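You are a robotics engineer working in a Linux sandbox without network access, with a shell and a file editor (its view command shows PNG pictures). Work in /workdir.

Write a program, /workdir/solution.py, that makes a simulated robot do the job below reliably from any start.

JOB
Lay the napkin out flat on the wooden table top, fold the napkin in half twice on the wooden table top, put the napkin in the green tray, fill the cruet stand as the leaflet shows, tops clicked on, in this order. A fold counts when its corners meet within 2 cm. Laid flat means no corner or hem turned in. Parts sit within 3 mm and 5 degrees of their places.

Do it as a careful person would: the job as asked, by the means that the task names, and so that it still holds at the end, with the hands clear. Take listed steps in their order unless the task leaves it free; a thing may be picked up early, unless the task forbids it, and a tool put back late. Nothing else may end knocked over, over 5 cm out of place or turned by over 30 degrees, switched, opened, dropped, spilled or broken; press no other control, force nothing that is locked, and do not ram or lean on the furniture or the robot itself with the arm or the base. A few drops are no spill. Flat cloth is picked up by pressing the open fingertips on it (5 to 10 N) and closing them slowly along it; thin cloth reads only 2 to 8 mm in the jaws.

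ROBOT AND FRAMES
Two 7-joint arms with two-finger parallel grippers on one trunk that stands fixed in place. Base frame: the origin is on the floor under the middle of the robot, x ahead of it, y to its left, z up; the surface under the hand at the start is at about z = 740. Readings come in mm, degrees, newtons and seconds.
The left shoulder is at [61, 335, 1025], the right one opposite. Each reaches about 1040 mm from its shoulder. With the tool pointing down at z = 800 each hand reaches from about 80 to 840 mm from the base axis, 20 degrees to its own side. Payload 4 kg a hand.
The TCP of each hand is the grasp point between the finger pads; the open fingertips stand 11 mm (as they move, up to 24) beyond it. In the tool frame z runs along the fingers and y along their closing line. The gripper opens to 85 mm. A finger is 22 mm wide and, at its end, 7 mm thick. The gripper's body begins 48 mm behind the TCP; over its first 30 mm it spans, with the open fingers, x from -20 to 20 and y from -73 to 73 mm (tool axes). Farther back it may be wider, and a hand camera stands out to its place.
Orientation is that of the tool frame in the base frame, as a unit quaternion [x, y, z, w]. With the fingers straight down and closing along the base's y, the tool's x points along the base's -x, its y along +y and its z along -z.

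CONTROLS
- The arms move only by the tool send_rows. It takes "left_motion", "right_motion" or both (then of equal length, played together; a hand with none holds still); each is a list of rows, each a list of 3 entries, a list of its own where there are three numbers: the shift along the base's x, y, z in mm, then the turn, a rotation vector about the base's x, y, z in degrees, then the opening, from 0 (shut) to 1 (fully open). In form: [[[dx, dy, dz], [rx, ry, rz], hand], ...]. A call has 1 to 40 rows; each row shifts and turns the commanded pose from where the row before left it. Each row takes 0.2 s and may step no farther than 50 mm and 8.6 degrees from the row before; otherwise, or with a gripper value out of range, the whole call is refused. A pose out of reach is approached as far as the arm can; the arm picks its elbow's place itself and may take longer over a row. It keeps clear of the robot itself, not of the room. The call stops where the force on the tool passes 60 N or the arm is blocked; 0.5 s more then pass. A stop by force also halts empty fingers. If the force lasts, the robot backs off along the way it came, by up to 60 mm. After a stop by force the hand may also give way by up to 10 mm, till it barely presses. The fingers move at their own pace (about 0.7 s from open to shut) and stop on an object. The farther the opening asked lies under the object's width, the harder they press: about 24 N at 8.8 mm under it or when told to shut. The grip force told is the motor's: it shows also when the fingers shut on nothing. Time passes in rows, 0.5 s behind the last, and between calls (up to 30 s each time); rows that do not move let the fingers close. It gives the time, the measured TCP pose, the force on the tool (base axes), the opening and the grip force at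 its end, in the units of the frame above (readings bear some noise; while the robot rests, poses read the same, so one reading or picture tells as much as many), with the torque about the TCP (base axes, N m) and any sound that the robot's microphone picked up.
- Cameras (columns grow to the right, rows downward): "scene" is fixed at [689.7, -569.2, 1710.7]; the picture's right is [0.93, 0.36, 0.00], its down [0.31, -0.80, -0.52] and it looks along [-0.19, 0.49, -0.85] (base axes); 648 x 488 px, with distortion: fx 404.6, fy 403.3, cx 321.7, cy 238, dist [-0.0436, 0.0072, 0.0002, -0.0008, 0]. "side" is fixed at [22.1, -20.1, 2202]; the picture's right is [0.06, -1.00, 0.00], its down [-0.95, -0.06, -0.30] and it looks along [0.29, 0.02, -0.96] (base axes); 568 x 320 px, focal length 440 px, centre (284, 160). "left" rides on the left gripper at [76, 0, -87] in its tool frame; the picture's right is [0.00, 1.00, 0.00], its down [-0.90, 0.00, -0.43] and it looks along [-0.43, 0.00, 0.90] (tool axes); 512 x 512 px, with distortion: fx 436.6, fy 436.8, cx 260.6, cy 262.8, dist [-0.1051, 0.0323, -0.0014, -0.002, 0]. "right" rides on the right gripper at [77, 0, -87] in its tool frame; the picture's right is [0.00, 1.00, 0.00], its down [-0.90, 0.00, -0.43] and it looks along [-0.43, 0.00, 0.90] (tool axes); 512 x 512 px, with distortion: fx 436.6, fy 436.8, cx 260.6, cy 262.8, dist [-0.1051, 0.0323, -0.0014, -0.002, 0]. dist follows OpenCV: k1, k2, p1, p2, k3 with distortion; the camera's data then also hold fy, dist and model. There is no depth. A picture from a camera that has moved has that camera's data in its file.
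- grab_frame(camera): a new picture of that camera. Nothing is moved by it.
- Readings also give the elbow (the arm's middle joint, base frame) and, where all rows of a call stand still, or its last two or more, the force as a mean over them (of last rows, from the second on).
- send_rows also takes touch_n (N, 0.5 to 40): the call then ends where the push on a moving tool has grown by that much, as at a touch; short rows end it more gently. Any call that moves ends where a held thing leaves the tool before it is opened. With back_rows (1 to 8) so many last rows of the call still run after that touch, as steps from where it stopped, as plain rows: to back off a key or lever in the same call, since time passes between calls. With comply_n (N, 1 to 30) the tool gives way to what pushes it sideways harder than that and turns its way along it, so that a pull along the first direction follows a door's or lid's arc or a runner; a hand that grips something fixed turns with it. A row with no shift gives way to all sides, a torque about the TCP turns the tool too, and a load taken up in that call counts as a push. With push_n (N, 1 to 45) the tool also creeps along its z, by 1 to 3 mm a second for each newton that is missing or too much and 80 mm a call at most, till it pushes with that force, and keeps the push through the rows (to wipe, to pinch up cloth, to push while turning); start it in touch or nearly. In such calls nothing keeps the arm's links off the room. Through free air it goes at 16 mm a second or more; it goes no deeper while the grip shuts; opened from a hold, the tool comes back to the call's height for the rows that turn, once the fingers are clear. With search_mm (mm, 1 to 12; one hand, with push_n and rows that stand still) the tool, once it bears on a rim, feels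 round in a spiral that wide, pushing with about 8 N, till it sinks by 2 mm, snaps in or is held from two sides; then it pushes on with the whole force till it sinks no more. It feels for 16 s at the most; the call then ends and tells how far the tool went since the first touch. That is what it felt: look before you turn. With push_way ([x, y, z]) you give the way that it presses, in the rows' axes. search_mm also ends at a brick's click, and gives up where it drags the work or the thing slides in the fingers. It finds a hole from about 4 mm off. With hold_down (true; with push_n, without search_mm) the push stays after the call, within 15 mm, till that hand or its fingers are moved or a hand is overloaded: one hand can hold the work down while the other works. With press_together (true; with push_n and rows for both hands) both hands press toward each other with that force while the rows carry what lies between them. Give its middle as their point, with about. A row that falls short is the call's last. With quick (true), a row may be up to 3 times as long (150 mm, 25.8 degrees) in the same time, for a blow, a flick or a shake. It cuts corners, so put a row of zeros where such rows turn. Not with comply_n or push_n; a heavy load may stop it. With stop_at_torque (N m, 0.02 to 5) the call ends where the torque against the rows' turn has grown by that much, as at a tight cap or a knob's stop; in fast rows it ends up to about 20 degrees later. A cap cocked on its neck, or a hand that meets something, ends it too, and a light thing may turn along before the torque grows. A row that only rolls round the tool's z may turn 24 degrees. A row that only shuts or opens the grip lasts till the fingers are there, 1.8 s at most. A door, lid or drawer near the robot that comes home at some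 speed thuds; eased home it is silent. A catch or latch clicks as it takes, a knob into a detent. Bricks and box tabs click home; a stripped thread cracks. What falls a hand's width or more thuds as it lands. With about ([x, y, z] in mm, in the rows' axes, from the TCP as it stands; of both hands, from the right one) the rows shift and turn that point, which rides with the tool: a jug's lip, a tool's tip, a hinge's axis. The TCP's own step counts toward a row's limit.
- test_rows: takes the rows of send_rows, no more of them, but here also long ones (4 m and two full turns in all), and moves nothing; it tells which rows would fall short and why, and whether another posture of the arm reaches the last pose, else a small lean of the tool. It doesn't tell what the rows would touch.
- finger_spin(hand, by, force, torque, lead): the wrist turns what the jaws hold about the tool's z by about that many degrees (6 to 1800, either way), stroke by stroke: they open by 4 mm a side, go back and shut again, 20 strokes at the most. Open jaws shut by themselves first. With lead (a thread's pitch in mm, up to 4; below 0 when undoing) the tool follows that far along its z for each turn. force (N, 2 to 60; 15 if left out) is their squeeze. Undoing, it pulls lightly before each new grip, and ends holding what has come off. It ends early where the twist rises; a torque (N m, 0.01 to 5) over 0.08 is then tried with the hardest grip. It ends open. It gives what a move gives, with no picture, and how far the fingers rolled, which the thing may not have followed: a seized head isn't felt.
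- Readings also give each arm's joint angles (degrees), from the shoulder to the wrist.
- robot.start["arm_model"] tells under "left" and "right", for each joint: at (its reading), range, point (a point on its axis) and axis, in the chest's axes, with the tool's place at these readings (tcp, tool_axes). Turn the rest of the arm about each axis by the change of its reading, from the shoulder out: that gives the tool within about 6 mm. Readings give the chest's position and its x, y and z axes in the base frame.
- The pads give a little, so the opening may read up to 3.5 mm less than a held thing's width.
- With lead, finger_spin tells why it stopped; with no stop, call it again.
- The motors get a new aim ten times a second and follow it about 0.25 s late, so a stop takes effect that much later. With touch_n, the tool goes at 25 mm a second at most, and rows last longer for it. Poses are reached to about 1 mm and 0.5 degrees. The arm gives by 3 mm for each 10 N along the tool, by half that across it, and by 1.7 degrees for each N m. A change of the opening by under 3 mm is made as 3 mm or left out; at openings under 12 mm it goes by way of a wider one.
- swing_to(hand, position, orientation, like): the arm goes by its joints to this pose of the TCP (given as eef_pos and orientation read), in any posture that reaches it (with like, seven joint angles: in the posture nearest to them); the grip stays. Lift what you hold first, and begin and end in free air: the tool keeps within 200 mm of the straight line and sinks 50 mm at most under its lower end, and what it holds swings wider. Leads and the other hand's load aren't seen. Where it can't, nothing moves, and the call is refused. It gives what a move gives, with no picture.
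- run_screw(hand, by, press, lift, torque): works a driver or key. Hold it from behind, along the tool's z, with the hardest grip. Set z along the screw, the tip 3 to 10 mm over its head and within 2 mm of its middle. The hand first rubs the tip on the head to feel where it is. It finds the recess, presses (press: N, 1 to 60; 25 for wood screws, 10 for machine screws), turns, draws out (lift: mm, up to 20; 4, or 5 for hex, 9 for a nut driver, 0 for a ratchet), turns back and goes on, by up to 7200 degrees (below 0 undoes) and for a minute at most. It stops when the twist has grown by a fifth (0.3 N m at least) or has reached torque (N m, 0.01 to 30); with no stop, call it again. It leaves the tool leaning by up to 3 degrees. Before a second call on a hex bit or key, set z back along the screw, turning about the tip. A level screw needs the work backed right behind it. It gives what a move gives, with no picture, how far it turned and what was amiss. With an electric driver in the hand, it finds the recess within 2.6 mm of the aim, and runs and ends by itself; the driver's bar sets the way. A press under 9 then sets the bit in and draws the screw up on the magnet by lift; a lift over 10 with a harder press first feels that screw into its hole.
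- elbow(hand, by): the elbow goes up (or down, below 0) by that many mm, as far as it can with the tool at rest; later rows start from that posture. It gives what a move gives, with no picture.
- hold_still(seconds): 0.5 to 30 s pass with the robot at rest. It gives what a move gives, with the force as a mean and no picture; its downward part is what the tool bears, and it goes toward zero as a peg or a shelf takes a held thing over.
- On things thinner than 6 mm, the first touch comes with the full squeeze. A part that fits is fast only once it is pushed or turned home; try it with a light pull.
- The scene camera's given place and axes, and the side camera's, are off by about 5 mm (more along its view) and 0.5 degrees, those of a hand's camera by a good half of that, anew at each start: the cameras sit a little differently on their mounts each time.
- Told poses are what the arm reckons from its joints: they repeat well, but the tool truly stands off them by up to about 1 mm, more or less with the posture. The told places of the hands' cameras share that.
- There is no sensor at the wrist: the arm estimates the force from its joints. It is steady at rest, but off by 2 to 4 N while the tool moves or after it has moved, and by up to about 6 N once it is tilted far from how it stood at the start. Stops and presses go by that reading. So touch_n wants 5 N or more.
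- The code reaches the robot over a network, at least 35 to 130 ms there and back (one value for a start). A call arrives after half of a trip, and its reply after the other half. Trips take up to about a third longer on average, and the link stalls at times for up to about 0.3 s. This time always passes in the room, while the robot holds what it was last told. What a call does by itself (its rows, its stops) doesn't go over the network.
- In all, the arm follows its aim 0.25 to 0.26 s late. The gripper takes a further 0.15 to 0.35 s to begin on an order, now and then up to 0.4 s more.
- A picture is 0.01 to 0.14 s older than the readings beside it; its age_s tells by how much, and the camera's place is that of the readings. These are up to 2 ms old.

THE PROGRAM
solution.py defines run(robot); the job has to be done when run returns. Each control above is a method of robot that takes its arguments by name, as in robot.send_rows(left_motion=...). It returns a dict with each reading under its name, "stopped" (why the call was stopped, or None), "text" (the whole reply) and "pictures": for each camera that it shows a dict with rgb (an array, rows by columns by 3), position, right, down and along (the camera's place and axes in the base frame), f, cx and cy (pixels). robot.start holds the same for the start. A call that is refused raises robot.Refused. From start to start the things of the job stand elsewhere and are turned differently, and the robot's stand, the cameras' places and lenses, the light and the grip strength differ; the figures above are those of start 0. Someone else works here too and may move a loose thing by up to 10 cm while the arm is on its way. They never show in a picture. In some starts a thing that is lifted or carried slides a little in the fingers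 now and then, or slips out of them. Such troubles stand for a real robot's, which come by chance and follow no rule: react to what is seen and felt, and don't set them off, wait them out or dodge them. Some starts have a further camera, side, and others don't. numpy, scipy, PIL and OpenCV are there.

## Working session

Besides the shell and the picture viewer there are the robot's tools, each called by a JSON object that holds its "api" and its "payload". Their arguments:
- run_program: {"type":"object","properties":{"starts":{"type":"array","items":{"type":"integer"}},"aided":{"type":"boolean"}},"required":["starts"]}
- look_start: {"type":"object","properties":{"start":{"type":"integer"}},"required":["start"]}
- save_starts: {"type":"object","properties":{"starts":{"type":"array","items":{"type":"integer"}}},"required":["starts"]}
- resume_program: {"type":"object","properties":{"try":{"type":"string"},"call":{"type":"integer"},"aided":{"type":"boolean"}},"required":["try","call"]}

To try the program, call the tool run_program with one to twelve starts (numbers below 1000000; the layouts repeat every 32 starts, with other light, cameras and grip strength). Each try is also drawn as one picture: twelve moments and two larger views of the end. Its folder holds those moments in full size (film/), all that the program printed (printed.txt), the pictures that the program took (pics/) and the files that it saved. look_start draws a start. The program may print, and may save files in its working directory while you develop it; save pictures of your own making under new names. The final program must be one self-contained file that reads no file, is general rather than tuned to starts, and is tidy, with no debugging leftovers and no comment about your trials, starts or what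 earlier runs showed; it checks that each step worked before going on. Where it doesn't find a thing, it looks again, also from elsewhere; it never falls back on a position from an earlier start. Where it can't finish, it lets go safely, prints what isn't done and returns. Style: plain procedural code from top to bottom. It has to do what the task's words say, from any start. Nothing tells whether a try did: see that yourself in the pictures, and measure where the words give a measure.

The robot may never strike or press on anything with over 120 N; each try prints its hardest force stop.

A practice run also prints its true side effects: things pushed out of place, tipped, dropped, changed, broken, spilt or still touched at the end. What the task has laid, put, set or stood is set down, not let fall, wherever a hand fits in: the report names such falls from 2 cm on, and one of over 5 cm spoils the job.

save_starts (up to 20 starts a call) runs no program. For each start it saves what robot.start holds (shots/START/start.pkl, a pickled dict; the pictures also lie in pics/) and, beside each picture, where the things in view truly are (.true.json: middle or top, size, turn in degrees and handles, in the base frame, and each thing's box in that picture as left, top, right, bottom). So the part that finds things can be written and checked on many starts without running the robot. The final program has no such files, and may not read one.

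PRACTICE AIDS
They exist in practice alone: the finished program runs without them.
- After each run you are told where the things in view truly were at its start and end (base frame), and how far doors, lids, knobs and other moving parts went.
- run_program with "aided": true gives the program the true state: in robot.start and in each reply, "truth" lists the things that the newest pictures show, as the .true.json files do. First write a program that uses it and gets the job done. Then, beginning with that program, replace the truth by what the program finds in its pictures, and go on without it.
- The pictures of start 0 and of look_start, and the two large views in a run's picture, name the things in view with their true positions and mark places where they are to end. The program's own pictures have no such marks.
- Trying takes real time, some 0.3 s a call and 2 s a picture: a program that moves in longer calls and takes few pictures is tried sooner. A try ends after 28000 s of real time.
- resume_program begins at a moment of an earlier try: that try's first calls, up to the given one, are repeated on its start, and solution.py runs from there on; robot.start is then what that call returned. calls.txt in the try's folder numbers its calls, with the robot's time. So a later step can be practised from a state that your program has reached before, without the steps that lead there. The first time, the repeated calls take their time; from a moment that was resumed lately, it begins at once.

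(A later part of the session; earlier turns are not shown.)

{"api": "run_program", "payload": {"starts": [615,618,624,628,629,631,633,634,636,637,638,639], "aided": true}}

```text
start 615: the program ran to its end; ended at 1051 s after 673 calls; force stops 0; side effects: none; picture: runs/084_start615/film.png
truly, at the start (base frame, mm): napkin middle [595.0, -165.0, 755.0], its own corners [[556.0, -138.0, 741.0], [596.0, -72.0, 744.0], [733.0, -154.0, 741.0], [512.0, -263.0, 741.0]], 36% lying open; wooden table top top [735.0, -335.0, 740.0], turned -90.0 degrees; napkin tray top [493.0, 130.0, 745.0], turned -94.0 degrees; cruet stand middle [444.0, -418.0, 761.0], turned 35.0 degrees; oil cruet middle [724.0, -279.0, 794.0], turned -40.0 degrees; vinegar cruet middle [682.0, -619.0, 794.0], turned 0.0 degrees; cheese shaker middle [652.0, -395.0, 784.0], turned 177.0 degrees; chili shaker middle [627.0, -475.0, 784.0], turned -90.0 degrees; pourer middle [568.0, -707.0, 753.0], turned -178.0 degrees; pourer middle [492.0, -634.0, 753.0], turned -155.0 degrees; shaker top middle [610.0, -557.0, 756.0], turned -90.0 degrees; shaker top middle [824.0, -559.0, 748.0], turned -23.0 degrees; white serving board middle [575.0, -475.0, 744.0], turned -90.0 degrees; green tray middle [493.0, 130.0, 751.0], turned -94.0 degrees
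truly, at the end (base frame, mm): napkin middle [517.0, -188.0, 742.0], its own corners [[675.0, -338.0, 748.0], [366.0, -345.0, 741.0], [355.0, -34.0, 741.0], [636.0, -58.0, 744.0]], 95% lying open; wooden table top top [735.0, -335.0, 740.0], turned -90.0 degrees; napkin tray top [494.0, 155.0, 745.0], turned -93.0 degrees; cruet stand middle [476.0, -485.0, 761.0], turned 24.0 degrees; oil cruet middle [493.0, -440.0, 807.0], turned -49.0 degrees; vinegar cruet middle [522.0, -502.0, 807.0], turned 5.0 degrees; cheese shaker middle [433.0, -468.0, 789.0], turned -116.0 degrees; chili shaker middle [459.0, -529.0, 789.0], turned -95.0 degrees; pourer middle [493.0, -440.0, 870.0], turned 61.0 degrees; pourer middle [522.0, -502.0, 869.0], turned -100.0 degrees; shaker top middle [433.0, -468.0, 822.0], turned -95.0 degrees; shaker top middle [460.0, -529.0, 823.0], turned -54.0 degrees; white serving board middle [574.0, -481.0, 744.0], turned -91.0 degrees; green tray middle [494.0, 155.0, 751.0], turned -93.0 degrees; yellow t-shirt middle [705.0, 579.0, 742.0], its own corners (two of the hem, then the upper outer ends) [[871.0, 811.0, 742.0], [538.0, 811.0, 742.0], [452.0, 464.0, 743.0], [957.0, 464.0, 743.0]], the middle of its top edge [705.0, 376.0, 742.0], 100% lying open

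start 618: the program ran to its end; ended at 1668 s after 907 calls; force stops 0; side effects: none; picture: runs/084_start618/film.png
truly, at the start (base frame, mm): napkin middle [394.0, -68.0, 752.0], its own corners [[367.0, -21.0, 741.0], [491.0, -23.0, 741.0], [534.0, -57.0, 741.0], [295.0, -136.0, 741.0]], 37% lying open; wooden table top top [585.0, -235.0, 740.0], turned -90.0 degrees; napkin tray top [328.0, 274.0, 745.0], turned -82.0 degrees; cruet stand middle [339.0, -268.0, 761.0], turned -60.0 degrees; oil cruet middle [495.0, -268.0, 802.0], turned 93.0 degrees; vinegar cruet middle [542.0, -593.0, 794.0], turned -5.0 degrees; cheese shaker middle [543.0, -182.0, 776.0], turned 8.0 degrees; chili shaker middle [648.0, -477.0, 776.0], turned 18.0 degrees; pourer middle [373.0, -417.0, 761.0], turned 96.0 degrees; pourer middle [348.0, -559.0, 753.0], turned -25.0 degrees; shaker top middle [460.0, -457.0, 756.0], turned -90.0 degrees; shaker top middle [537.0, -472.0, 756.0], turned 19.0 degrees; white serving board middle [425.0, -375.0, 744.0], turned -90.0 degrees; cruet leaflet middle [745.0, -171.0, 873.0], turned -88.0 degrees
truly, at the end (base frame, mm): napkin middle [330.0, 269.0, 748.0], its own corners [[400.0, 196.0, 747.0], [403.0, 194.0, 746.0], [404.0, 196.0, 749.0], [404.0, 192.0, 748.0]], 25% lying open; wooden table top top [585.0, -235.0, 740.0], turned -90.0 degrees; napkin tray top [328.0, 274.0, 745.0], turned -82.0 degrees; cruet stand middle [408.0, -694.0, 753.0], turned -69.0 degrees; oil cruet middle [427.0, -650.0, 799.0], turned 44.0 degrees; vinegar cruet middle [452.0, -715.0, 799.0], turned -27.0 degrees; cheese shaker middle [362.0, -673.0, 781.0], turned -11.0 degrees; chili shaker middle [387.0, -737.0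, 781.0], turned 18.0 degrees; pourer middle [414.0, -654.0, 865.0], turned -62.0 degrees; pourer middle [452.0, -715.0, 861.0], turned 1.0 degrees; shaker top middle [362.0, -673.0, 815.0], turned -106.0 degrees; shaker top middle [387.0, -737.0, 814.0], turned 2.0 degrees; white serving board middle [426.0, -375.0, 744.0], turned -90.0 degrees; green tray middle [328.0, 274.0, 751.0], turned -82.0 degrees; yellow t-shirt middle [555.0, 679.0, 742.0], its own corners (two of the hem, then the upper outer ends) [[721.0, 911.0, 742.0], [388.0, 911.0, 742.0], [302.0, 564.0, 743.0], [807.0, 564.0, 743.0]], the middle of its top edge [555.0, 476.0, 742.0], 100% lying open; cruet leaflet middle [745.0, -171.0, 873.0], turned -88.0 degrees

start 624: the program ran to its end; ended at 769 s after 512 calls; force stops 0; side effects: none; picture: runs/084_start624/film.png
truly, at the start (base frame, mm): napkin middle [522.0, -86.0, 760.0], its own corners [[479.0, -62.0, 740.0], [530.0, -3.0, 747.0], [674.0, -57.0, 741.0], [446.0, -188.0, 772.0]], 37% lying open; wooden table top top [685.0, -185.0, 740.0], turned -90.0 degrees; napkin tray top [420.0, 278.0, 745.0], turned -91.0 degrees; cruet stand middle [500.0, -180.0, 759.0], turned 71.0 degrees; oil cruet middle [672.0, -271.0, 802.0], turned 152.0 degrees; vinegar cruet middle [811.0, -365.0, 794.0], turned 76.0 degrees; cheese shaker middle [667.0, -162.0, 776.0], turned 168.0 degrees; chili shaker middle [767.0, -442.0, 776.0], turned -91.0 degrees; pourer middle [452.0, -500.0, 753.0], turned -141.0 degrees; pourer middle [505.0, -428.0, 761.0], turned 109.0 degrees; shaker top middle [560.0, -407.0, 756.0], turned -90.0 degrees; shaker top middle [634.0, -509.0, 748.0], turned 158.0 degrees; white serving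 board middle [525.0, -325.0, 744.0], turned -90.0 degrees; green tray middle [420.0, 278.0, 751.0], turned -91.0 degrees; cruet leaflet middle [815.0, -85.0, 873.0], turned -90.0 degrees
truly, at the end (base frame, mm): napkin middle [428.0, 280.0, 748.0], its own corners [[499.0, 204.0, 746.0], [503.0, 206.0, 746.0], [494.0, 202.0, 748.0], [496.0, 199.0, 746.0]], 26% lying open; wooden table top top [685.0, -185.0, 740.0], turned -90.0 degrees; napkin tray top [420.0, 279.0, 745.0], turned -91.0 degrees; cruet stand middle [439.0, -329.0, 761.0], turned 63.0 degrees; oil cruet middle [424.0, -284.0, 807.0], turned 161.0 degrees; vinegar cruet middle [485.0, -313.0, 807.0], turned 39.0 degrees; cheese shaker middle [392.0, -345.0, 789.0], turned -166.0 degrees; chili shaker middle [455.0, -374.0, 789.0], turned -48.0 degrees; pourer middle [486.0, -314.0, 870.0], turned 10.0 degrees; pourer middle [424.0, -284.0, 869.0], turned 112.0 degrees; shaker top middle [455.0, -374.0, 822.0], turned -64.0 degrees; shaker top middle [392.0, -345.0, 822.0], turned -174.0 degrees; white serving board middle [525.0, -325.0, 744.0], turned -90.0 degrees; green tray middle [420.0, 279.0, 751.0], turned -91.0 degrees

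start 628: the program ran to its end; ended at 576 s after 430 calls; force stops 0; side effects: none; picture: runs/084_start628/film.png
truly, at the start (base frame, mm): napkin middle [489.0, -153.0, 755.0], its own corners [[446.0, -117.0, 741.0], [505.0, -62.0, 746.0], [645.0, -133.0, 741.0], [428.0, -257.0, 741.0]], 35% lying open; wooden table top top [585.0, -285.0, 740.0], turned -90.0 degrees; napkin tray top [319.0, 152.0, 745.0], turned -97.0 degrees; cruet stand middle [350.0, -385.0, 761.0], turned -90.0 degrees; oil cruet middle [577.0, -255.0, 794.0], turned -76.0 degrees; vinegar cruet middle [506.0, -443.0, 802.0], turned 1.0 degrees; cheese shaker middle [468.0, -313.0, 784.0], turned 17.0 degrees; chili shaker middle [676.0, -584.0, 776.0], turned 144.0 degrees; pourer middle [418.0, -600.0, 753.0], turned -32.0 degrees; pourer middle [427.0, -660.0, 753.0], turned 43.0 degrees; shaker top middle [460.0, -507.0, 756.0], turned -90.0 degrees; shaker top middle [676.0, -488.0, 748.0], turned -134.0 degrees; white serving board middle [425.0, -425.0, 744.0], turned -90.0 degrees; green tray middle [319.0, 152.0, 751.0], turned -97.0 degrees
truly, at the end (base frame, mm): napkin middle [320.0, 161.0, 748.0], its own corners [[380.0, 76.0, 747.0], [382.0, 75.0, 746.0], [382.0, 80.0, 748.0], [380.0, 73.0, 748.0]], 25% lying open; wooden table top top [585.0, -285.0, 740.0], turned -90.0 degrees; napkin tray top [319.0, 152.0, 745.0], turned -97.0 degrees; cruet stand middle [307.0, -731.0, 753.0], turned -90.0 degrees; oil cruet middle [342.0, -697.0, 799.0], turned -121.0 degrees; vinegar cruet middle [340.0, -766.0, 799.0], turned -44.0 degrees; cheese shaker middle [273.0, -696.0, 781.0], turned -13.0 degrees; chili shaker middle [273.0, -765.0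, 781.0], turned -157.0 degrees; pourer middle [340.0, -766.0, 861.0], turned 173.0 degrees; pourer middle [342.0, -697.0, 861.0], turned -3.0 degrees; shaker top middle [273.0, -697.0, 815.0], turned -104.0 degrees; shaker top middle [273.0, -765.0, 814.0], turned -165.0 degrees; white serving board middle [425.0, -425.0, 744.0], turned -90.0 degrees; yellow t-shirt middle [555.0, 629.0, 742.0], its own corners (two of the hem, then the upper outer ends) [[722.0, 860.0, 742.0], [389.0, 860.0, 742.0], [303.0, 514.0, 743.0], [807.0, 514.0, 743.0]], the middle of its top edge [555.0, 426.0, 742.0], 100% lying open; cruet leaflet middle [751.0, -187.0, 873.0], turned -96.0 degrees; green tray middle [319.0, 152.0, 751.0], turned -97.0 degrees

start 629: the program ran to its end; ended at 577 s after 426 calls; force stops 0; side effects: none; picture: runs/084_start629/film.png
truly, at the start (base frame, mm): napkin middle [448.0, -28.0, 754.0], its own corners [[425.0, 10.0, 741.0], [473.0, 49.0, 769.0], [588.0, -19.0, 741.0], [373.0, -118.0, 741.0]], 34% lying open; wooden table top top [685.0, -185.0, 740.0], turned -90.0 degrees; napkin tray top [458.0, 308.0, 745.0], turned -88.0 degrees; cruet stand middle [450.0, -285.0, 761.0], turned -90.0 degrees; oil cruet middle [557.0, -149.0, 794.0], turned -166.0 degrees; vinegar cruet middle [579.0, -523.0, 794.0], turned -85.0 degrees; cheese shaker middle [644.0, -231.0, 784.0], turned 170.0 degrees; chili shaker middle [562.0, -319.0, 784.0], turned 56.0 degrees; pourer middle [503.0, -527.0, 753.0], turned 74.0 degrees; pourer middle [440.0, -530.0, 753.0], turned 68.0 degrees; shaker top middle [549.0, -422.0, 756.0], turned 5.0 degrees; shaker top middle [763.0, -344.0, 748.0], turned -21.0 degrees; white serving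 board middle [525.0, -325.0, 744.0], turned -90.0 degrees; green tray middle [458.0, 308.0, 751.0], turned -88.0 degrees
truly, at the end (base frame, mm): napkin middle [471.0, 306.0, 748.0], its own corners [[547.0, 235.0, 746.0], [550.0, 236.0, 746.0], [547.0, 239.0, 749.0], [548.0, 234.0, 747.0]], 25% lying open; wooden table top top [685.0, -185.0, 740.0], turned -90.0 degrees; napkin tray top [458.0, 308.0, 745.0], turned -88.0 degrees; cruet stand middle [446.0, -286.0, 761.0], turned -95.0 degrees; oil cruet middle [484.0, -254.0, 807.0], turned -156.0 degrees; vinegar cruet middle [479.0, -324.0, 807.0], turned -30.0 degrees; cheese shaker middle [414.0, -248.0, 789.0], turned -176.0 degrees; chili shaker middle [411.0, -317.0, 789.0], turned 101.0 degrees; pourer middle [479.0, -324.0, 869.0], turned 35.0 degrees; pourer middle [484.0, -254.0, 870.0], turned 84.0 degrees; shaker top middle [414.0, -248.0, 823.0], turned 49.0 degrees; shaker top middle [411.0, -317.0, 823.0], turned 9.0 degrees; green tray middle [458.0, 308.0, 751.0], turned -88.0 degrees; white serving board middle [525.0, -325.0, 744.0], turned -90.0 degrees

start 631: the program ran to its end; ended at 632 s after 454 calls; force stops 0; side effects: none; picture: runs/084_start631/film.png
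truly, at the start (base frame, mm): napkin middle [595.0, -207.0, 760.0], its own corners [[559.0, -180.0, 741.0], [609.0, -121.0, 744.0], [732.0, -206.0, 741.0], [509.0, -313.0, 776.0]], 35% lying open; wooden table top top [735.0, -285.0, 740.0], turned -90.0 degrees; napkin tray top [470.0, 215.0, 745.0], turned -84.0 degrees; cruet stand middle [512.0, -316.0, 761.0], turned -91.0 degrees; oil cruet middle [728.0, -238.0, 794.0], turned 130.0 degrees; vinegar cruet middle [847.0, -483.0, 794.0], turned -118.0 degrees; cheese shaker middle [694.0, -348.0, 784.0], turned -133.0 degrees; chili shaker middle [692.0, -611.0, 776.0], turned 51.0 degrees; pourer middle [552.0, -528.0, 761.0], turned 94.0 degrees; pourer middle [573.0, -433.0, 761.0], turned 142.0 degrees; shaker top middle [610.0, -507.0, 756.0], turned -90.0 degrees; shaker top middle [714.0, -455.0, 756.0], turned 143.0 degrees; green tray middle [470.0, 215.0, 751.0], turned -84.0 degrees; white serving board middle [575.0, -425.0, 744.0], turned -90.0 degrees
truly, at the end (base frame, mm): napkin middle [473.0, 218.0, 747.0], its own corners [[550.0, 151.0, 747.0], [555.0, 147.0, 746.0], [553.0, 159.0, 752.0], [553.0, 153.0, 747.0]], 25% lying open; wooden table top top [735.0, -285.0, 740.0], turned -90.0 degrees; napkin tray top [470.0, 215.0, 745.0], turned -84.0 degrees; cruet stand middle [495.0, -652.0, 753.0], turned -91.0 degrees; oil cruet middle [529.0, -619.0, 799.0], turned 100.0 degrees; vinegar cruet middle [528.0, -688.0, 799.0], turned -163.0 degrees; cheese shaker middle [460.0, -619.0, 781.0], turned -148.0 degrees; chili shaker middle [460.0, -687.0, 781.0], turned 59.0 degrees; pourer middle [528.0, -688.0, 861.0], turned -88.0 degrees; pourer middle [529.0, -619.0, 861.0], turned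 -91.0 degrees; shaker top middle [460.0, -618.0, 815.0], turned -120.0 degrees; shaker top middle [460.0, -687.0, 814.0], turned 113.0 degrees; white serving board middle [575.0, -425.0, 744.0], turned -90.0 degrees; green tray middle [470.0, 215.0, 751.0], turned -84.0 degrees; yellow t-shirt middle [705.0, 629.0, 742.0], its own corners (two of the hem, then the upper outer ends) [[871.0, 861.0, 742.0], [538.0, 861.0, 742.0], [452.0, 514.0, 743.0], [957.0, 514.0, 743.0]], the middle of its top edge [705.0, 426.0, 742.0], 100% lying open

start 633: the program ran to its end; ended at 867 s after 559 calls; force stops 0; side effects: napkin tray was pushed out of place; napkin tray is still touched; picture: runs/084_start633/film.png
truly, at the start (base frame, mm): napkin middle [457.0, 47.0, 755.0], its own corners [[434.0, 92.0, 741.0], [517.0, 105.0, 753.0], [602.0, 41.0, 741.0], [358.0, -37.0, 741.0]], 37% lying open; wooden table top top [635.0, -135.0, 740.0], turned -90.0 degrees; napkin tray top [384.0, 302.0, 745.0], turned -98.0 degrees; cruet stand middle [356.0, -146.0, 760.0], turned 151.0 degrees; oil cruet middle [607.0, -213.0, 802.0], turned -178.0 degrees; vinegar cruet middle [673.0, -483.0, 794.0], turned 37.0 degrees; cheese shaker middle [529.0, -105.0, 763.0], turned 0.0 degrees; chili shaker middle [574.0, -283.0, 784.0], turned 55.0 degrees; pourer middle [419.0, -412.0, 753.0], turned 125.0 degrees; pourer middle [339.0, -444.0, 753.0], turned -167.0 degrees; shaker top middle [510.0, -357.0, 756.0], turned -90.0 degrees; shaker top middle [710.0, -386.0, 748.0], turned 161.0 degrees; green tray middle [384.0, 302.0, 751.0], turned -98.0 degrees; white serving board middle [475.0, -275.0, 744.0], turned -90.0 degrees
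truly, at the end (base frame, mm): napkin middle [395.0, 70.0, 745.0], its own corners [[479.0, -53.0, 741.0], [254.0, -24.0, 741.0], [269.0, 110.0, 741.0], [506.0, 156.0, 741.0]], 73% lying open; wooden table top top [635.0, -135.0, 740.0], turned -90.0 degrees; napkin tray top [224.0, 423.0, 745.0], turned -56.0 degrees; cruet stand middle [533.0, -501.0, 753.0], turned 149.0 degrees; oil cruet middle [522.0, -455.0, 799.0], turned 153.0 degrees; vinegar cruet middle [581.0, -489.0, 799.0], turned 37.0 degrees; cheese shaker middle [486.0, -512.0, 781.0], turned 140.0 degrees; chili shaker middle [545.0, -547.0, 781.0], turned 70.0 degrees; pourer middle [522.0, -455.0, 861.0], turned 18.0 degrees; pourer middle [581.0, -489.0, 861.0], turned -74.0 degrees; shaker top middle [486.0, -512.0, 814.0], turned -44.0 degrees; shaker top middle [546.0, -547.0, 815.0], turned 177.0 degrees; white serving board middle [476.0, -281.0, 744.0], turned -89.0 degrees; green tray middle [224.0, 423.0, 751.0], turned -56.0 degrees

start 634: the program ran to its end; ended at 909 s after 570 calls; force stops 0; side effects: none; picture: runs/084_start634/film.png
truly, at the start (base frame, mm): napkin middle [361.0, -59.0, 757.0], its own corners [[343.0, -26.0, 740.0], [390.0, 7.0, 753.0], [485.0, -87.0, 741.0], [289.0, -145.0, 741.0]], 28% lying open; wooden table top top [585.0, -235.0, 740.0], turned -90.0 degrees; napkin tray top [314.0, 250.0, 745.0], turned -84.0 degrees; cruet stand middle [306.0, -338.0, 761.0], turned 161.0 degrees; oil cruet middle [561.0, -181.0, 762.0], turned 4.0 degrees; vinegar cruet middle [555.0, -386.0, 802.0], turned -60.0 degrees; cheese shaker middle [489.0, -260.0, 784.0], turned 105.0 degrees; chili shaker middle [530.0, -557.0,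 762.0], turned 2.0 degrees; pourer middle [340.0, -585.0, 753.0], turned -108.0 degrees; pourer middle [387.0, -483.0, 761.0], turned 26.0 degrees; shaker top middle [449.0, -502.0, 753.0], turned 65.0 degrees; shaker top middle [697.0, -467.0, 748.0], turned -160.0 degrees; white serving board middle [417.0, -375.0, 744.0], turned -88.0 degrees; green tray middle [314.0, 250.0, 751.0], turned -84.0 degrees; cruet leaflet middle [748.0, -174.0, 873.0], turned -99.0 degrees
truly, at the end (base frame, mm): napkin middle [457.0, -78.0, 742.0], its own corners [[600.0, 90.0, 741.0], [605.0, -210.0, 750.0], [321.0, -241.0, 745.0], [315.0, 48.0, 752.0]], 96% lying open; wooden table top top [585.0, -235.0, 740.0], turned -90.0 degrees; napkin tray top [314.0, 250.0, 745.0], turned -84.0 degrees; cruet stand middle [426.0, -684.0, 753.0], turned 162.0 degrees; oil cruet middle [405.0, -642.0, 799.0], turned -115.0 degrees; vinegar cruet middle [469.0, -662.0, 799.0], turned -97.0 degrees; cheese shaker middle [383.0, -706.0, 781.0], turned -9.0 degrees; chili shaker middle [448.0, -727.0, 781.0], turned 124.0 degrees; pourer middle [469.0, -662.0, 861.0], turned 97.0 degrees; pourer middle [405.0, -642.0, 861.0], turned -62.0 degrees; shaker top middle [449.0, -727.0, 815.0], turned 38.0 degrees; shaker top middle [383.0, -706.0, 815.0], turned 151.0 degrees; white serving board middle [417.0, -375.0, 744.0], turned -88.0 degrees; green tray middle [314.0, 250.0, 751.0], turned -84.0 degrees; yellow t-shirt middle [555.0, 679.0, 742.0], its own corners (two of the hem, then the upper outer ends) [[721.0, 911.0, 742.0], [388.0, 911.0, 742.0], [302.0, 564.0, 743.0], [807.0, 564.0, 743.0]], the middle of its top edge [555.0, 476.0, 742.0], 100% lying open; cruet leaflet middle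 [748.0, -174.0, 873.0], turned -99.0 degrees

start 636: the program ran to its end; ended at 695 s after 457 calls; force stops 0; side effects: none; picture: runs/084_start636/film.png
truly, at the start (base frame, mm): napkin middle [519.0, -25.0, 755.0], its own corners [[501.0, 8.0, 741.0], [544.0, 61.0, 742.0], [634.0, 11.0, 744.0], [445.0, -126.0, 741.0]], 33% lying open; wooden table top top [685.0, -185.0, 740.0], turned -90.0 degrees; napkin tray top [419.0, 323.0, 745.0], turned -88.0 degrees; cruet stand middle [434.0, -221.0, 761.0], turned 15.0 degrees; oil cruet middle [653.0, -260.0, 802.0], turned 161.0 degrees; vinegar cruet middle [762.0, -388.0, 794.0], turned 59.0 degrees; cheese shaker middle [665.0, -132.0, 776.0], turned 93.0 degrees; chili shaker middle [562.0, -360.0, 784.0], turned 174.0 degrees; pourer middle [505.0, -509.0, 753.0], turned -6.0 degrees; pourer middle [382.0, -499.0, 753.0], turned 7.0 degrees; shaker top middle [552.0, -422.0, 756.0], turned 97.0 degrees; shaker top middle [765.0, -487.0, 748.0], turned 100.0 degrees; white serving board middle [525.0, -325.0, 744.0], turned -90.0 degrees; green tray middle [419.0, 323.0, 751.0], turned -88.0 degrees
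truly, at the end (base frame, mm): napkin middle [417.0, 329.0, 749.0], its own corners [[481.0, 245.0, 746.0], [493.0, 260.0, 746.0], [491.0, 257.0, 746.0], [489.0, 258.0, 749.0]], 26% lying open; wooden table top top [685.0, -185.0, 740.0], turned -90.0 degrees; napkin tray top [419.0, 323.0, 745.0], turned -88.0 degrees; cruet stand middle [440.0, -321.0, 761.0], turned 12.0 degrees; oil cruet middle [468.0, -282.0, 807.0], turned 173.0 degrees; vinegar cruet middle [481.0, -346.0, 807.0], turned 27.0 degrees; cheese shaker middle [401.0, -296.0, 789.0], turned 99.0 degrees; chili shaker middle [415.0, -361.0, 789.0], turned 142.0 degrees; pourer middle [468.0, -282.0, 869.0], turned 134.0 degrees; pourer middle [481.0, -346.0, 869.0], turned -125.0 degrees; shaker top middle [415.0, -361.0, 823.0], turned 82.0 degrees; shaker top middle [401.0, -296.0, 822.0], turned 97.0 degrees; green tray middle [419.0, 323.0, 751.0], turned -88.0 degrees; white serving board middle [525.0, -325.0, 744.0], turned -90.0 degrees

start 637: the program ran to its end; ended at 811 s after 521 calls; force stops 0; side effects: none; picture: runs/084_start637/film.png
truly, at the start (base frame, mm): napkin middle [423.0, -6.0, 755.0], its own corners [[396.0, 26.0, 741.0], [444.0, 76.0, 749.0], [541.0, 12.0, 743.0], [346.0, -89.0, 741.0]], 29% lying open; wooden table top top [585.0, -185.0, 740.0], turned -90.0 degrees; napkin tray top [321.0, 276.0, 745.0], turned -88.0 degrees; cruet stand middle [340.0, -231.0, 761.0], turned -27.0 degrees; oil cruet middle [467.0, -269.0, 802.0], turned -173.0 degrees; vinegar cruet middle [573.0, -413.0, 802.0], turned -1.0 degrees; cheese shaker middle [480.0, -146.0, 776.0], turned 153.0 degrees; chili shaker middle [662.0, -360.0, 776.0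], turned -141.0 degrees; pourer middle [307.0, -485.0, 753.0], turned -2.0 degrees; pourer middle [375.0, -481.0, 753.0], turned 144.0 degrees; shaker top middle [450.0, -398.0, 756.0], turned 103.0 degrees; shaker top middle [465.0, -536.0, 748.0], turned 134.0 degrees; white serving board middle [425.0, -325.0, 744.0], turned -90.0 degrees; green tray middle [321.0, 276.0, 751.0], turned -88.0 degrees; cruet leaflet middle [747.0, -80.0, 873.0], turned -97.0 degrees
truly, at the end (base frame, mm): napkin middle [494.0, -29.0, 750.0], its own corners [[566.0, -6.0, 741.0], [494.0, -102.0, 747.0], [305.0, -41.0, 741.0], [488.0, 60.0, 741.0]], 51% lying open; wooden table top top [585.0, -185.0, 740.0], turned -90.0 degrees; napkin tray top [321.0, 276.0, 745.0], turned -88.0 degrees; cruet stand middle [338.0, -608.0, 753.0], turned -27.0 degrees; oil cruet middle [324.0, -563.0, 799.0], turned 141.0 degrees; vinegar cruet middle [383.0, -594.0, 799.0], turned -31.0 degrees; cheese shaker middle [292.0, -623.0, 781.0], turned 78.0 degrees; chili shaker middle [353.0, -653.0, 781.0], turned 144.0 degrees; pourer middle [383.0, -594.0, 861.0], turned 87.0 degrees; pourer middle [324.0, -563.0, 861.0], turned 48.0 degrees; shaker top middle [292.0, -623.0, 815.0], turned 48.0 degrees; shaker top middle [353.0, -653.0, 814.0], turned 91.0 degrees; white serving board middle [425.0, -325.0, 744.0], turned -90.0 degrees; green tray middle [321.0, 276.0, 751.0], turned -88.0 degrees

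start 638: the program ran to its end; ended at 860 s after 562 calls; force stops 0; side effects: none; picture: runs/084_start638/film.png
truly, at the start (base frame, mm): napkin middle [411.0, -4.0, 756.0], its own corners [[377.0, 29.0, 741.0], [419.0, 84.0, 752.0], [541.0, -10.0, 741.0], [366.0, -92.0, 741.0]], 33% lying open; wooden table top top [585.0, -185.0, 740.0], turned -90.0 degrees; napkin tray top [342.0, 260.0, 745.0], turned -98.0 degrees; cruet stand middle [308.0, -265.0, 761.0], turned 159.0 degrees; oil cruet middle [560.0, -245.0, 802.0], turned -90.0 degrees; vinegar cruet middle [477.0, -516.0, 794.0], turned 113.0 degrees; cheese shaker middle [479.0, -158.0, 776.0], turned -154.0 degrees; chili shaker middle [518.0, -321.0, 784.0], turned -22.0 degrees; pourer middle [350.0, -385.0, 761.0], turned -103.0 degrees; pourer middle [360.0, -489.0, 753.0], turned -148.0 degrees; shaker top middle [460.0, -407.0, 756.0], turned -90.0 degrees; shaker top middle [632.0, -483.0, 748.0], turned 54.0 degrees; cruet leaflet middle [737.0, -75.0, 873.0], turned -85.0 degrees; white serving board middle [425.0, -325.0, 744.0], turned -90.0 degrees; green tray middle [342.0, 260.0, 751.0], turned -98.0 degrees
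truly, at the end (base frame, mm): napkin middle [351.0, 266.0, 748.0], its own corners [[423.0, 199.0, 752.0], [417.0, 189.0, 754.0], [418.0, 183.0, 751.0], [421.0, 187.0, 750.0]], 26% lying open; wooden table top top [585.0, -185.0, 740.0], turned -90.0 degrees; napkin tray top [342.0, 260.0, 745.0], turned -98.0 degrees; cruet stand middle [308.0, -621.0, 753.0], turned 159.0 degrees; oil cruet middle [288.0, -578.0, 799.0], turned -136.0 degrees; vinegar cruet middle [353.0, -602.0, 799.0], turned 99.0 degrees; cheese shaker middle [264.0, -641.0, 781.0], turned 132.0 degrees; chili shaker middle [328.0, -665.0, 781.0], turned -61.0 degrees; pourer middle [353.0, -602.0, 861.0], turned -2.0 degrees; pourer middle [288.0, -578.0, 861.0], turned 51.0 degrees; shaker top middle [264.0, -641.0, 814.0], turned -141.0 degrees; shaker top middle [328.0, -665.0, 814.0], turned 16.0 degrees; white serving board middle [425.0, -326.0, 744.0], turned -90.0 degrees; green tray middle [342.0, 260.0, 751.0], turned -98.0 degrees

start 639: the program ran to its end; ended at 748 s after 509 calls; force stops 0; side effects: none; picture: runs/084_start639/film.png
truly, at the start (base frame, mm): napkin middle [604.0, -171.0, 754.0], its own corners [[565.0, -126.0, 741.0], [620.0, -77.0, 741.0], [761.0, -181.0, 741.0], [512.0, -261.0, 741.0]], 37% lying open; wooden table top top [735.0, -335.0, 740.0], turned -90.0 degrees; napkin tray top [476.0, 109.0, 745.0], turned -78.0 degrees; cruet stand middle [445.0, -416.0, 761.0], turned 165.0 degrees; oil cruet middle [710.0, -395.0, 802.0], turned -90.0 degrees; vinegar cruet middle [787.0, -667.0, 794.0], turned 81.0 degrees; cheese shaker middle [615.0, -319.0, 776.0], turned 47.0 degrees; chili shaker middle [611.0, -476.0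, 784.0], turned 82.0 degrees; pourer middle [415.0, -580.0, 761.0], turned 145.0 degrees; pourer middle [575.0, -545.0, 761.0], turned 50.0 degrees; shaker top middle [609.0, -642.0, 748.0], turned 27.0 degrees; shaker top middle [729.0, -547.0, 756.0], turned -117.0 degrees; white serving board middle [575.0, -475.0, 744.0], turned -90.0 degrees; green tray middle [476.0, 109.0, 751.0], turned -78.0 degrees
truly, at the end (base frame, mm): napkin middle [479.0, 113.0, 748.0], its own corners [[568.0, 53.0, 747.0], [570.0, 52.0, 746.0], [560.0, 61.0, 749.0], [561.0, 51.0, 748.0]], 26% lying open; wooden table top top [735.0, -335.0, 740.0], turned -90.0 degrees; napkin tray top [476.0, 109.0, 745.0], turned -78.0 degrees; cruet stand middle [459.0, -689.0, 753.0], turned 159.0 degrees; oil cruet middle [440.0, -646.0, 799.0], turned -113.0 degrees; vinegar cruet middle [504.0, -670.0, 799.0], turned 75.0 degrees; cheese shaker middle [416.0, -708.0, 781.0], turned -4.0 degrees; chili shaker middle [478.0, -732.0, 781.0], turned 43.0 degrees; pourer middle [504.0, -670.0, 861.0], turned 166.0 degrees; pourer middle [440.0, -646.0, 862.0], turned 92.0 degrees; shaker top middle [478.0, -733.0, 815.0], turned -4.0 degrees; shaker top middle [416.0, -709.0, 815.0], turned -158.0 degrees; white serving board middle [576.0, -473.0, 744.0], turned -90.0 degrees; green tray middle [476.0, 109.0, 751.0], turned -78.0 degrees; yellow t-shirt middle [705.0, 579.0, 742.0], its own corners (two of the hem, then the upper outer ends) [[871.0, 811.0, 742.0], [538.0, 811.0, 742.0], [452.0, 464.0, 743.0], [957.0, 464.0, 743.0]], the middle of its top edge [705.0, 376.0, 742.0], 100% lying open
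```

```bash
cd /workdir; python3 dev/t37.py 084 2>&1 | cut -c1-420
```

```text
615 SP [015- .83 c1:74z1] DR DR DR [017- .9 c1:47z1] DR [019- .95 c1:17z1] DR [021- .96 ] SP [024- .96 ] DR DR [027- .99 ] FO
618 SP [014- .94 c2:17z1] DR DR [016- .98 ] FO
624 SP [017- .93 ] DR DR [019- .96 ] DR [021- .98 ] DR [023- .99 ] FO
628 SP [012- .93 c3:19z1] DR DR [014- .98 ] FO
629 SP [012- .95 ] DR DR [014- .98 ] FO
631 SP [017- .91 c2:26z1] DR DR DR [019- .99 ] DR [021- .99 ] FO
633 SP [013- .9 c1:17z1 c2:25z1 c3:16z1] DR DR [015- .95 c3:25z1] DR [017- .98 ] FO
634 SP SP [016- .87 c3:61z1] DR DR [019- .89 c3:59z1] SP [021- .87 c1:21z10 c2:16z7 c3:83z1] SP SP [025- .81 c0:23z2 c1:77z15 c2:24z11 c3:19z12] DR [027- .9 c1:50z14 c2:18z13 c3:18z12] SP [029- .88 c0:19z1 c1:60z9 c3:21z12] DR DR [031- .95 c1:17z10 c3:39z12] DR [033- .96 c1:16z10 c3:38z12]
636 SP [012- .81 c1:60z1] SP [014- .96 c3:17z1] DR [016- .98 ] DR [018- .99 ] FO
637 SP SP SP SP SP SP SP SP SP SP
638 SP SP [014- .91 c0:18z1 c2:18z1 c3:51z1] DR DR [016- .97 c3:35z1] SP [018- .88 c1:22z1 c2:44z0 c3:28z1] DR DR [020- .9 c0:21z2 c3:42z1] DR [022- .95 c3:42z1] DR [024- .98 c3:29z1] SP [026- .9 c2:23z1 c3:41z1] DR DR [028- .98 c3:28z1] FO
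639 SP [013- .92 ] DR DR [015- .98 ] DR [017- .98 ] FO
```

```bash
cd /workdir; for s in 615 618 624 628 629 631 633 634 636 637 638 639; do echo "== $s"; grep -E "^DONE|UNFINISHED|CRASH|Not done|LOST|MEET|^recover|lay_ready" runs/084_start$s/log.txt | cut -c1-110 | tr '\n' '|' | cut -c1-900; echo; done
```

```text
== 615
DONE first_look t20 real 38|DONE clear_work_area t98 real 167|  MEET estinf 0.26 gap 30 st5 (0, 1) [[384, -189, 1], [412, -200, 6], [391, -194, 2], [386, -192, 2]]|UNFINISHED do_napkin time cap|lay_ready oil cruet c381 t606|  LOST in fit_in|  LOST in mount|recover False c527 t818|DONE fill_stand t1047 real 2369|

== 618
DONE first_look t25 real 50|DONE clear_work_area t92 real 156|  MEET est15 0.26 gap 16 st11 (1, 1) [[284, -75, 1], [287, -75, 1], [278, -88, 1], [277, -86, 1]]|  MEET est10 0.25 gap 6 st5 (1, 1) [[400, 196, 7], [403, 194, 6], [404, 196, 9], [404, 192, 8]]|DONE do_napkin t321 real 817|  LOST in fit_in|  LOST in mount|recover False c345 t591|  LOST in fit_in|  LOST in mount|recover False c400 t712|  LOST in fit_in|  LOST in mount|recover False c452 t825|  LOST in fit_in|  LOST in mount|recover False c504 t935|  LOST in fit_in|  LOST in mount|recover False c560 t1055|  LOST in fit_in|  LOST in mount|recover False c618 t1183|  LOST in fit_in|  LOST in mount|recover False c670 t1295|  LOST in fit_in|  LOST in mount|recover False c723 t1423|  LOST in fit_in|  LOST in mount|Not done: mounting the first pourer (it was missed or lost again and again)|DONE fill_stand t1664 real 3616|

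== 624
DONE first_look t14 real 38|DONE clear_work_area t118 real 228|  MEET est9 0.26 gap 14 st8 (1, 1) [[336, -39, 1], [342, -38, 1], [329, -44, 2], [330, -40, 2]]|  MEET est13 0.26 gap 10 st5 (1, 1) [[499, 204, 6], [503, 206, 6], [494, 202, 8], [496, 199, 6]]|DONE do_napkin t377 real 925|  LOST in take|  LOST in mount|recover False c339 t490|DONE fill_stand t766 real 1722|

== 628
DONE first_look t14 real 37|DONE clear_work_area t83 real 153|  MEET est9 0.26 gap 10 st3 (1, 1) [[284, -159, 1], [289, -158, 1], [281, -164, 3], [281, -161, 2]]|  MEET est16 0.25 gap 7 st7 (1, 1) [[380, 76, 7], [382, 75, 6], [382, 80, 8], [380, 73, 8]]|DONE do_napkin t292 real 764|  LOST in take|  LOST in mount|recover False c278 t396|DONE fill_stand t571 real 1223|

== 629
DONE first_look t19 real 39|DONE clear_work_area t67 real 122|  MEET est9 0.26 gap 10 st4 (1, 1) [[335, -24, 1], [340, -25, 1], [334, -33, 4], [332, -28, 2]]|  MEET est13 0.25 gap 5 st8 (1, 1) [[547, 235, 6], [550, 236, 6], [547, 239, 9], [548, 234, 7]]|DONE do_napkin t291 real 775|  LOST in locate_stand|  LOST in fit_in|  LOST in mount|recover False c329 t472|DONE fill_stand t575 real 1262|

== 631
DONE first_look t14 real 38|DONE clear_work_area t120 real 227|  MEET est7 0.26 gap 9 st4 (1, 1) [[384, -131, 2], [384, -128, 1], [389, -136, 11], [386, -135, 2]]|  MEET est18 0.25 gap 12 st7 (1, 1) [[550, 151, 7], [555, 147, 6], [553, 159, 12], [553, 153, 7]]|DONE do_napkin t363 real 933|DONE fill_stand t629 real 1375|

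== 633
DONE first_look t15 real 37|DONE clear_work_area t93 real 158|  MEET est4 0.25 gap 10 st5 (1, 1) [[304, -17, 1], [307, -16, 1], [298, -18, 2], [297, -13, 2]]|UNFINISHED do_napkin time cap|lay_ready second pourer c465 t752|DONE fill_stand t862 real 2170|

== 634
DONE first_look t14 real 36|DONE clear_work_area t90 real 154|UNFINISHED do_napkin time cap|lay_ready chili shaker c403 t662|DONE fill_stand t903 real 2092|

== 636
DONE first_look t15 real 37|DONE clear_work_area t88 real 145|  MEET est8 0.26 gap 22 st4 (1, 0) [[322, -9, 1], [342, -19, 1], [338, -16, 1], [333, -18, 3]]|  MEET est11 0.26 gap 19 st11 (1, 0) [[481, 245, 6], [493, 260, 6], [491, 257, 6], [489, 258, 9]]|DONE do_napkin t396 real 1024|DONE fill_stand t692 real 1524|

== 637
DONE first_look t15 real 33|DONE clear_work_area t86 real 141|UNFINISHED do_napkin time cap|DONE fill_stand t806 real 2055|

== 638
DONE first_look t14 real 38|DONE clear_work_area t85 real 149|  MEET est12 0.26 gap 14 st5 (0, 0) [[267, -60, 8], [263, -52, 9], [256, -52, 7], [261, -53, 5]]|  MEET est17 0.26 gap 17 st9 (0, 0) [[423, 199, 12], [417, 189, 14], [418, 183, 11], [421, 187, 10]]|DONE do_napkin t580 real 1475|DONE fill_stand t855 real 1941|

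== 639
DONE first_look t14 real 36|DONE clear_work_area t95 real 157|  MEET est4 0.25 gap 9 st10 (1, 1) [[386, -209, 1], [390, -206, 1], [385, -213, 3], [384, -211, 2]]|  MEET est15 0.26 gap 13 st17 (1, 1) [[568, 53, 7], [570, 52, 6], [560, 61, 9], [561, 51, 8]]|DONE do_napkin t338 real 832|lay_ready second pourer c375 t572|  LOST in locate_stand|  LOST in fit_in|  LOST in mount|recover False c393 t595|  LOST in take|  LOST in mount|recover False c411 t618|DONE fill_stand t743 real 1490|
```

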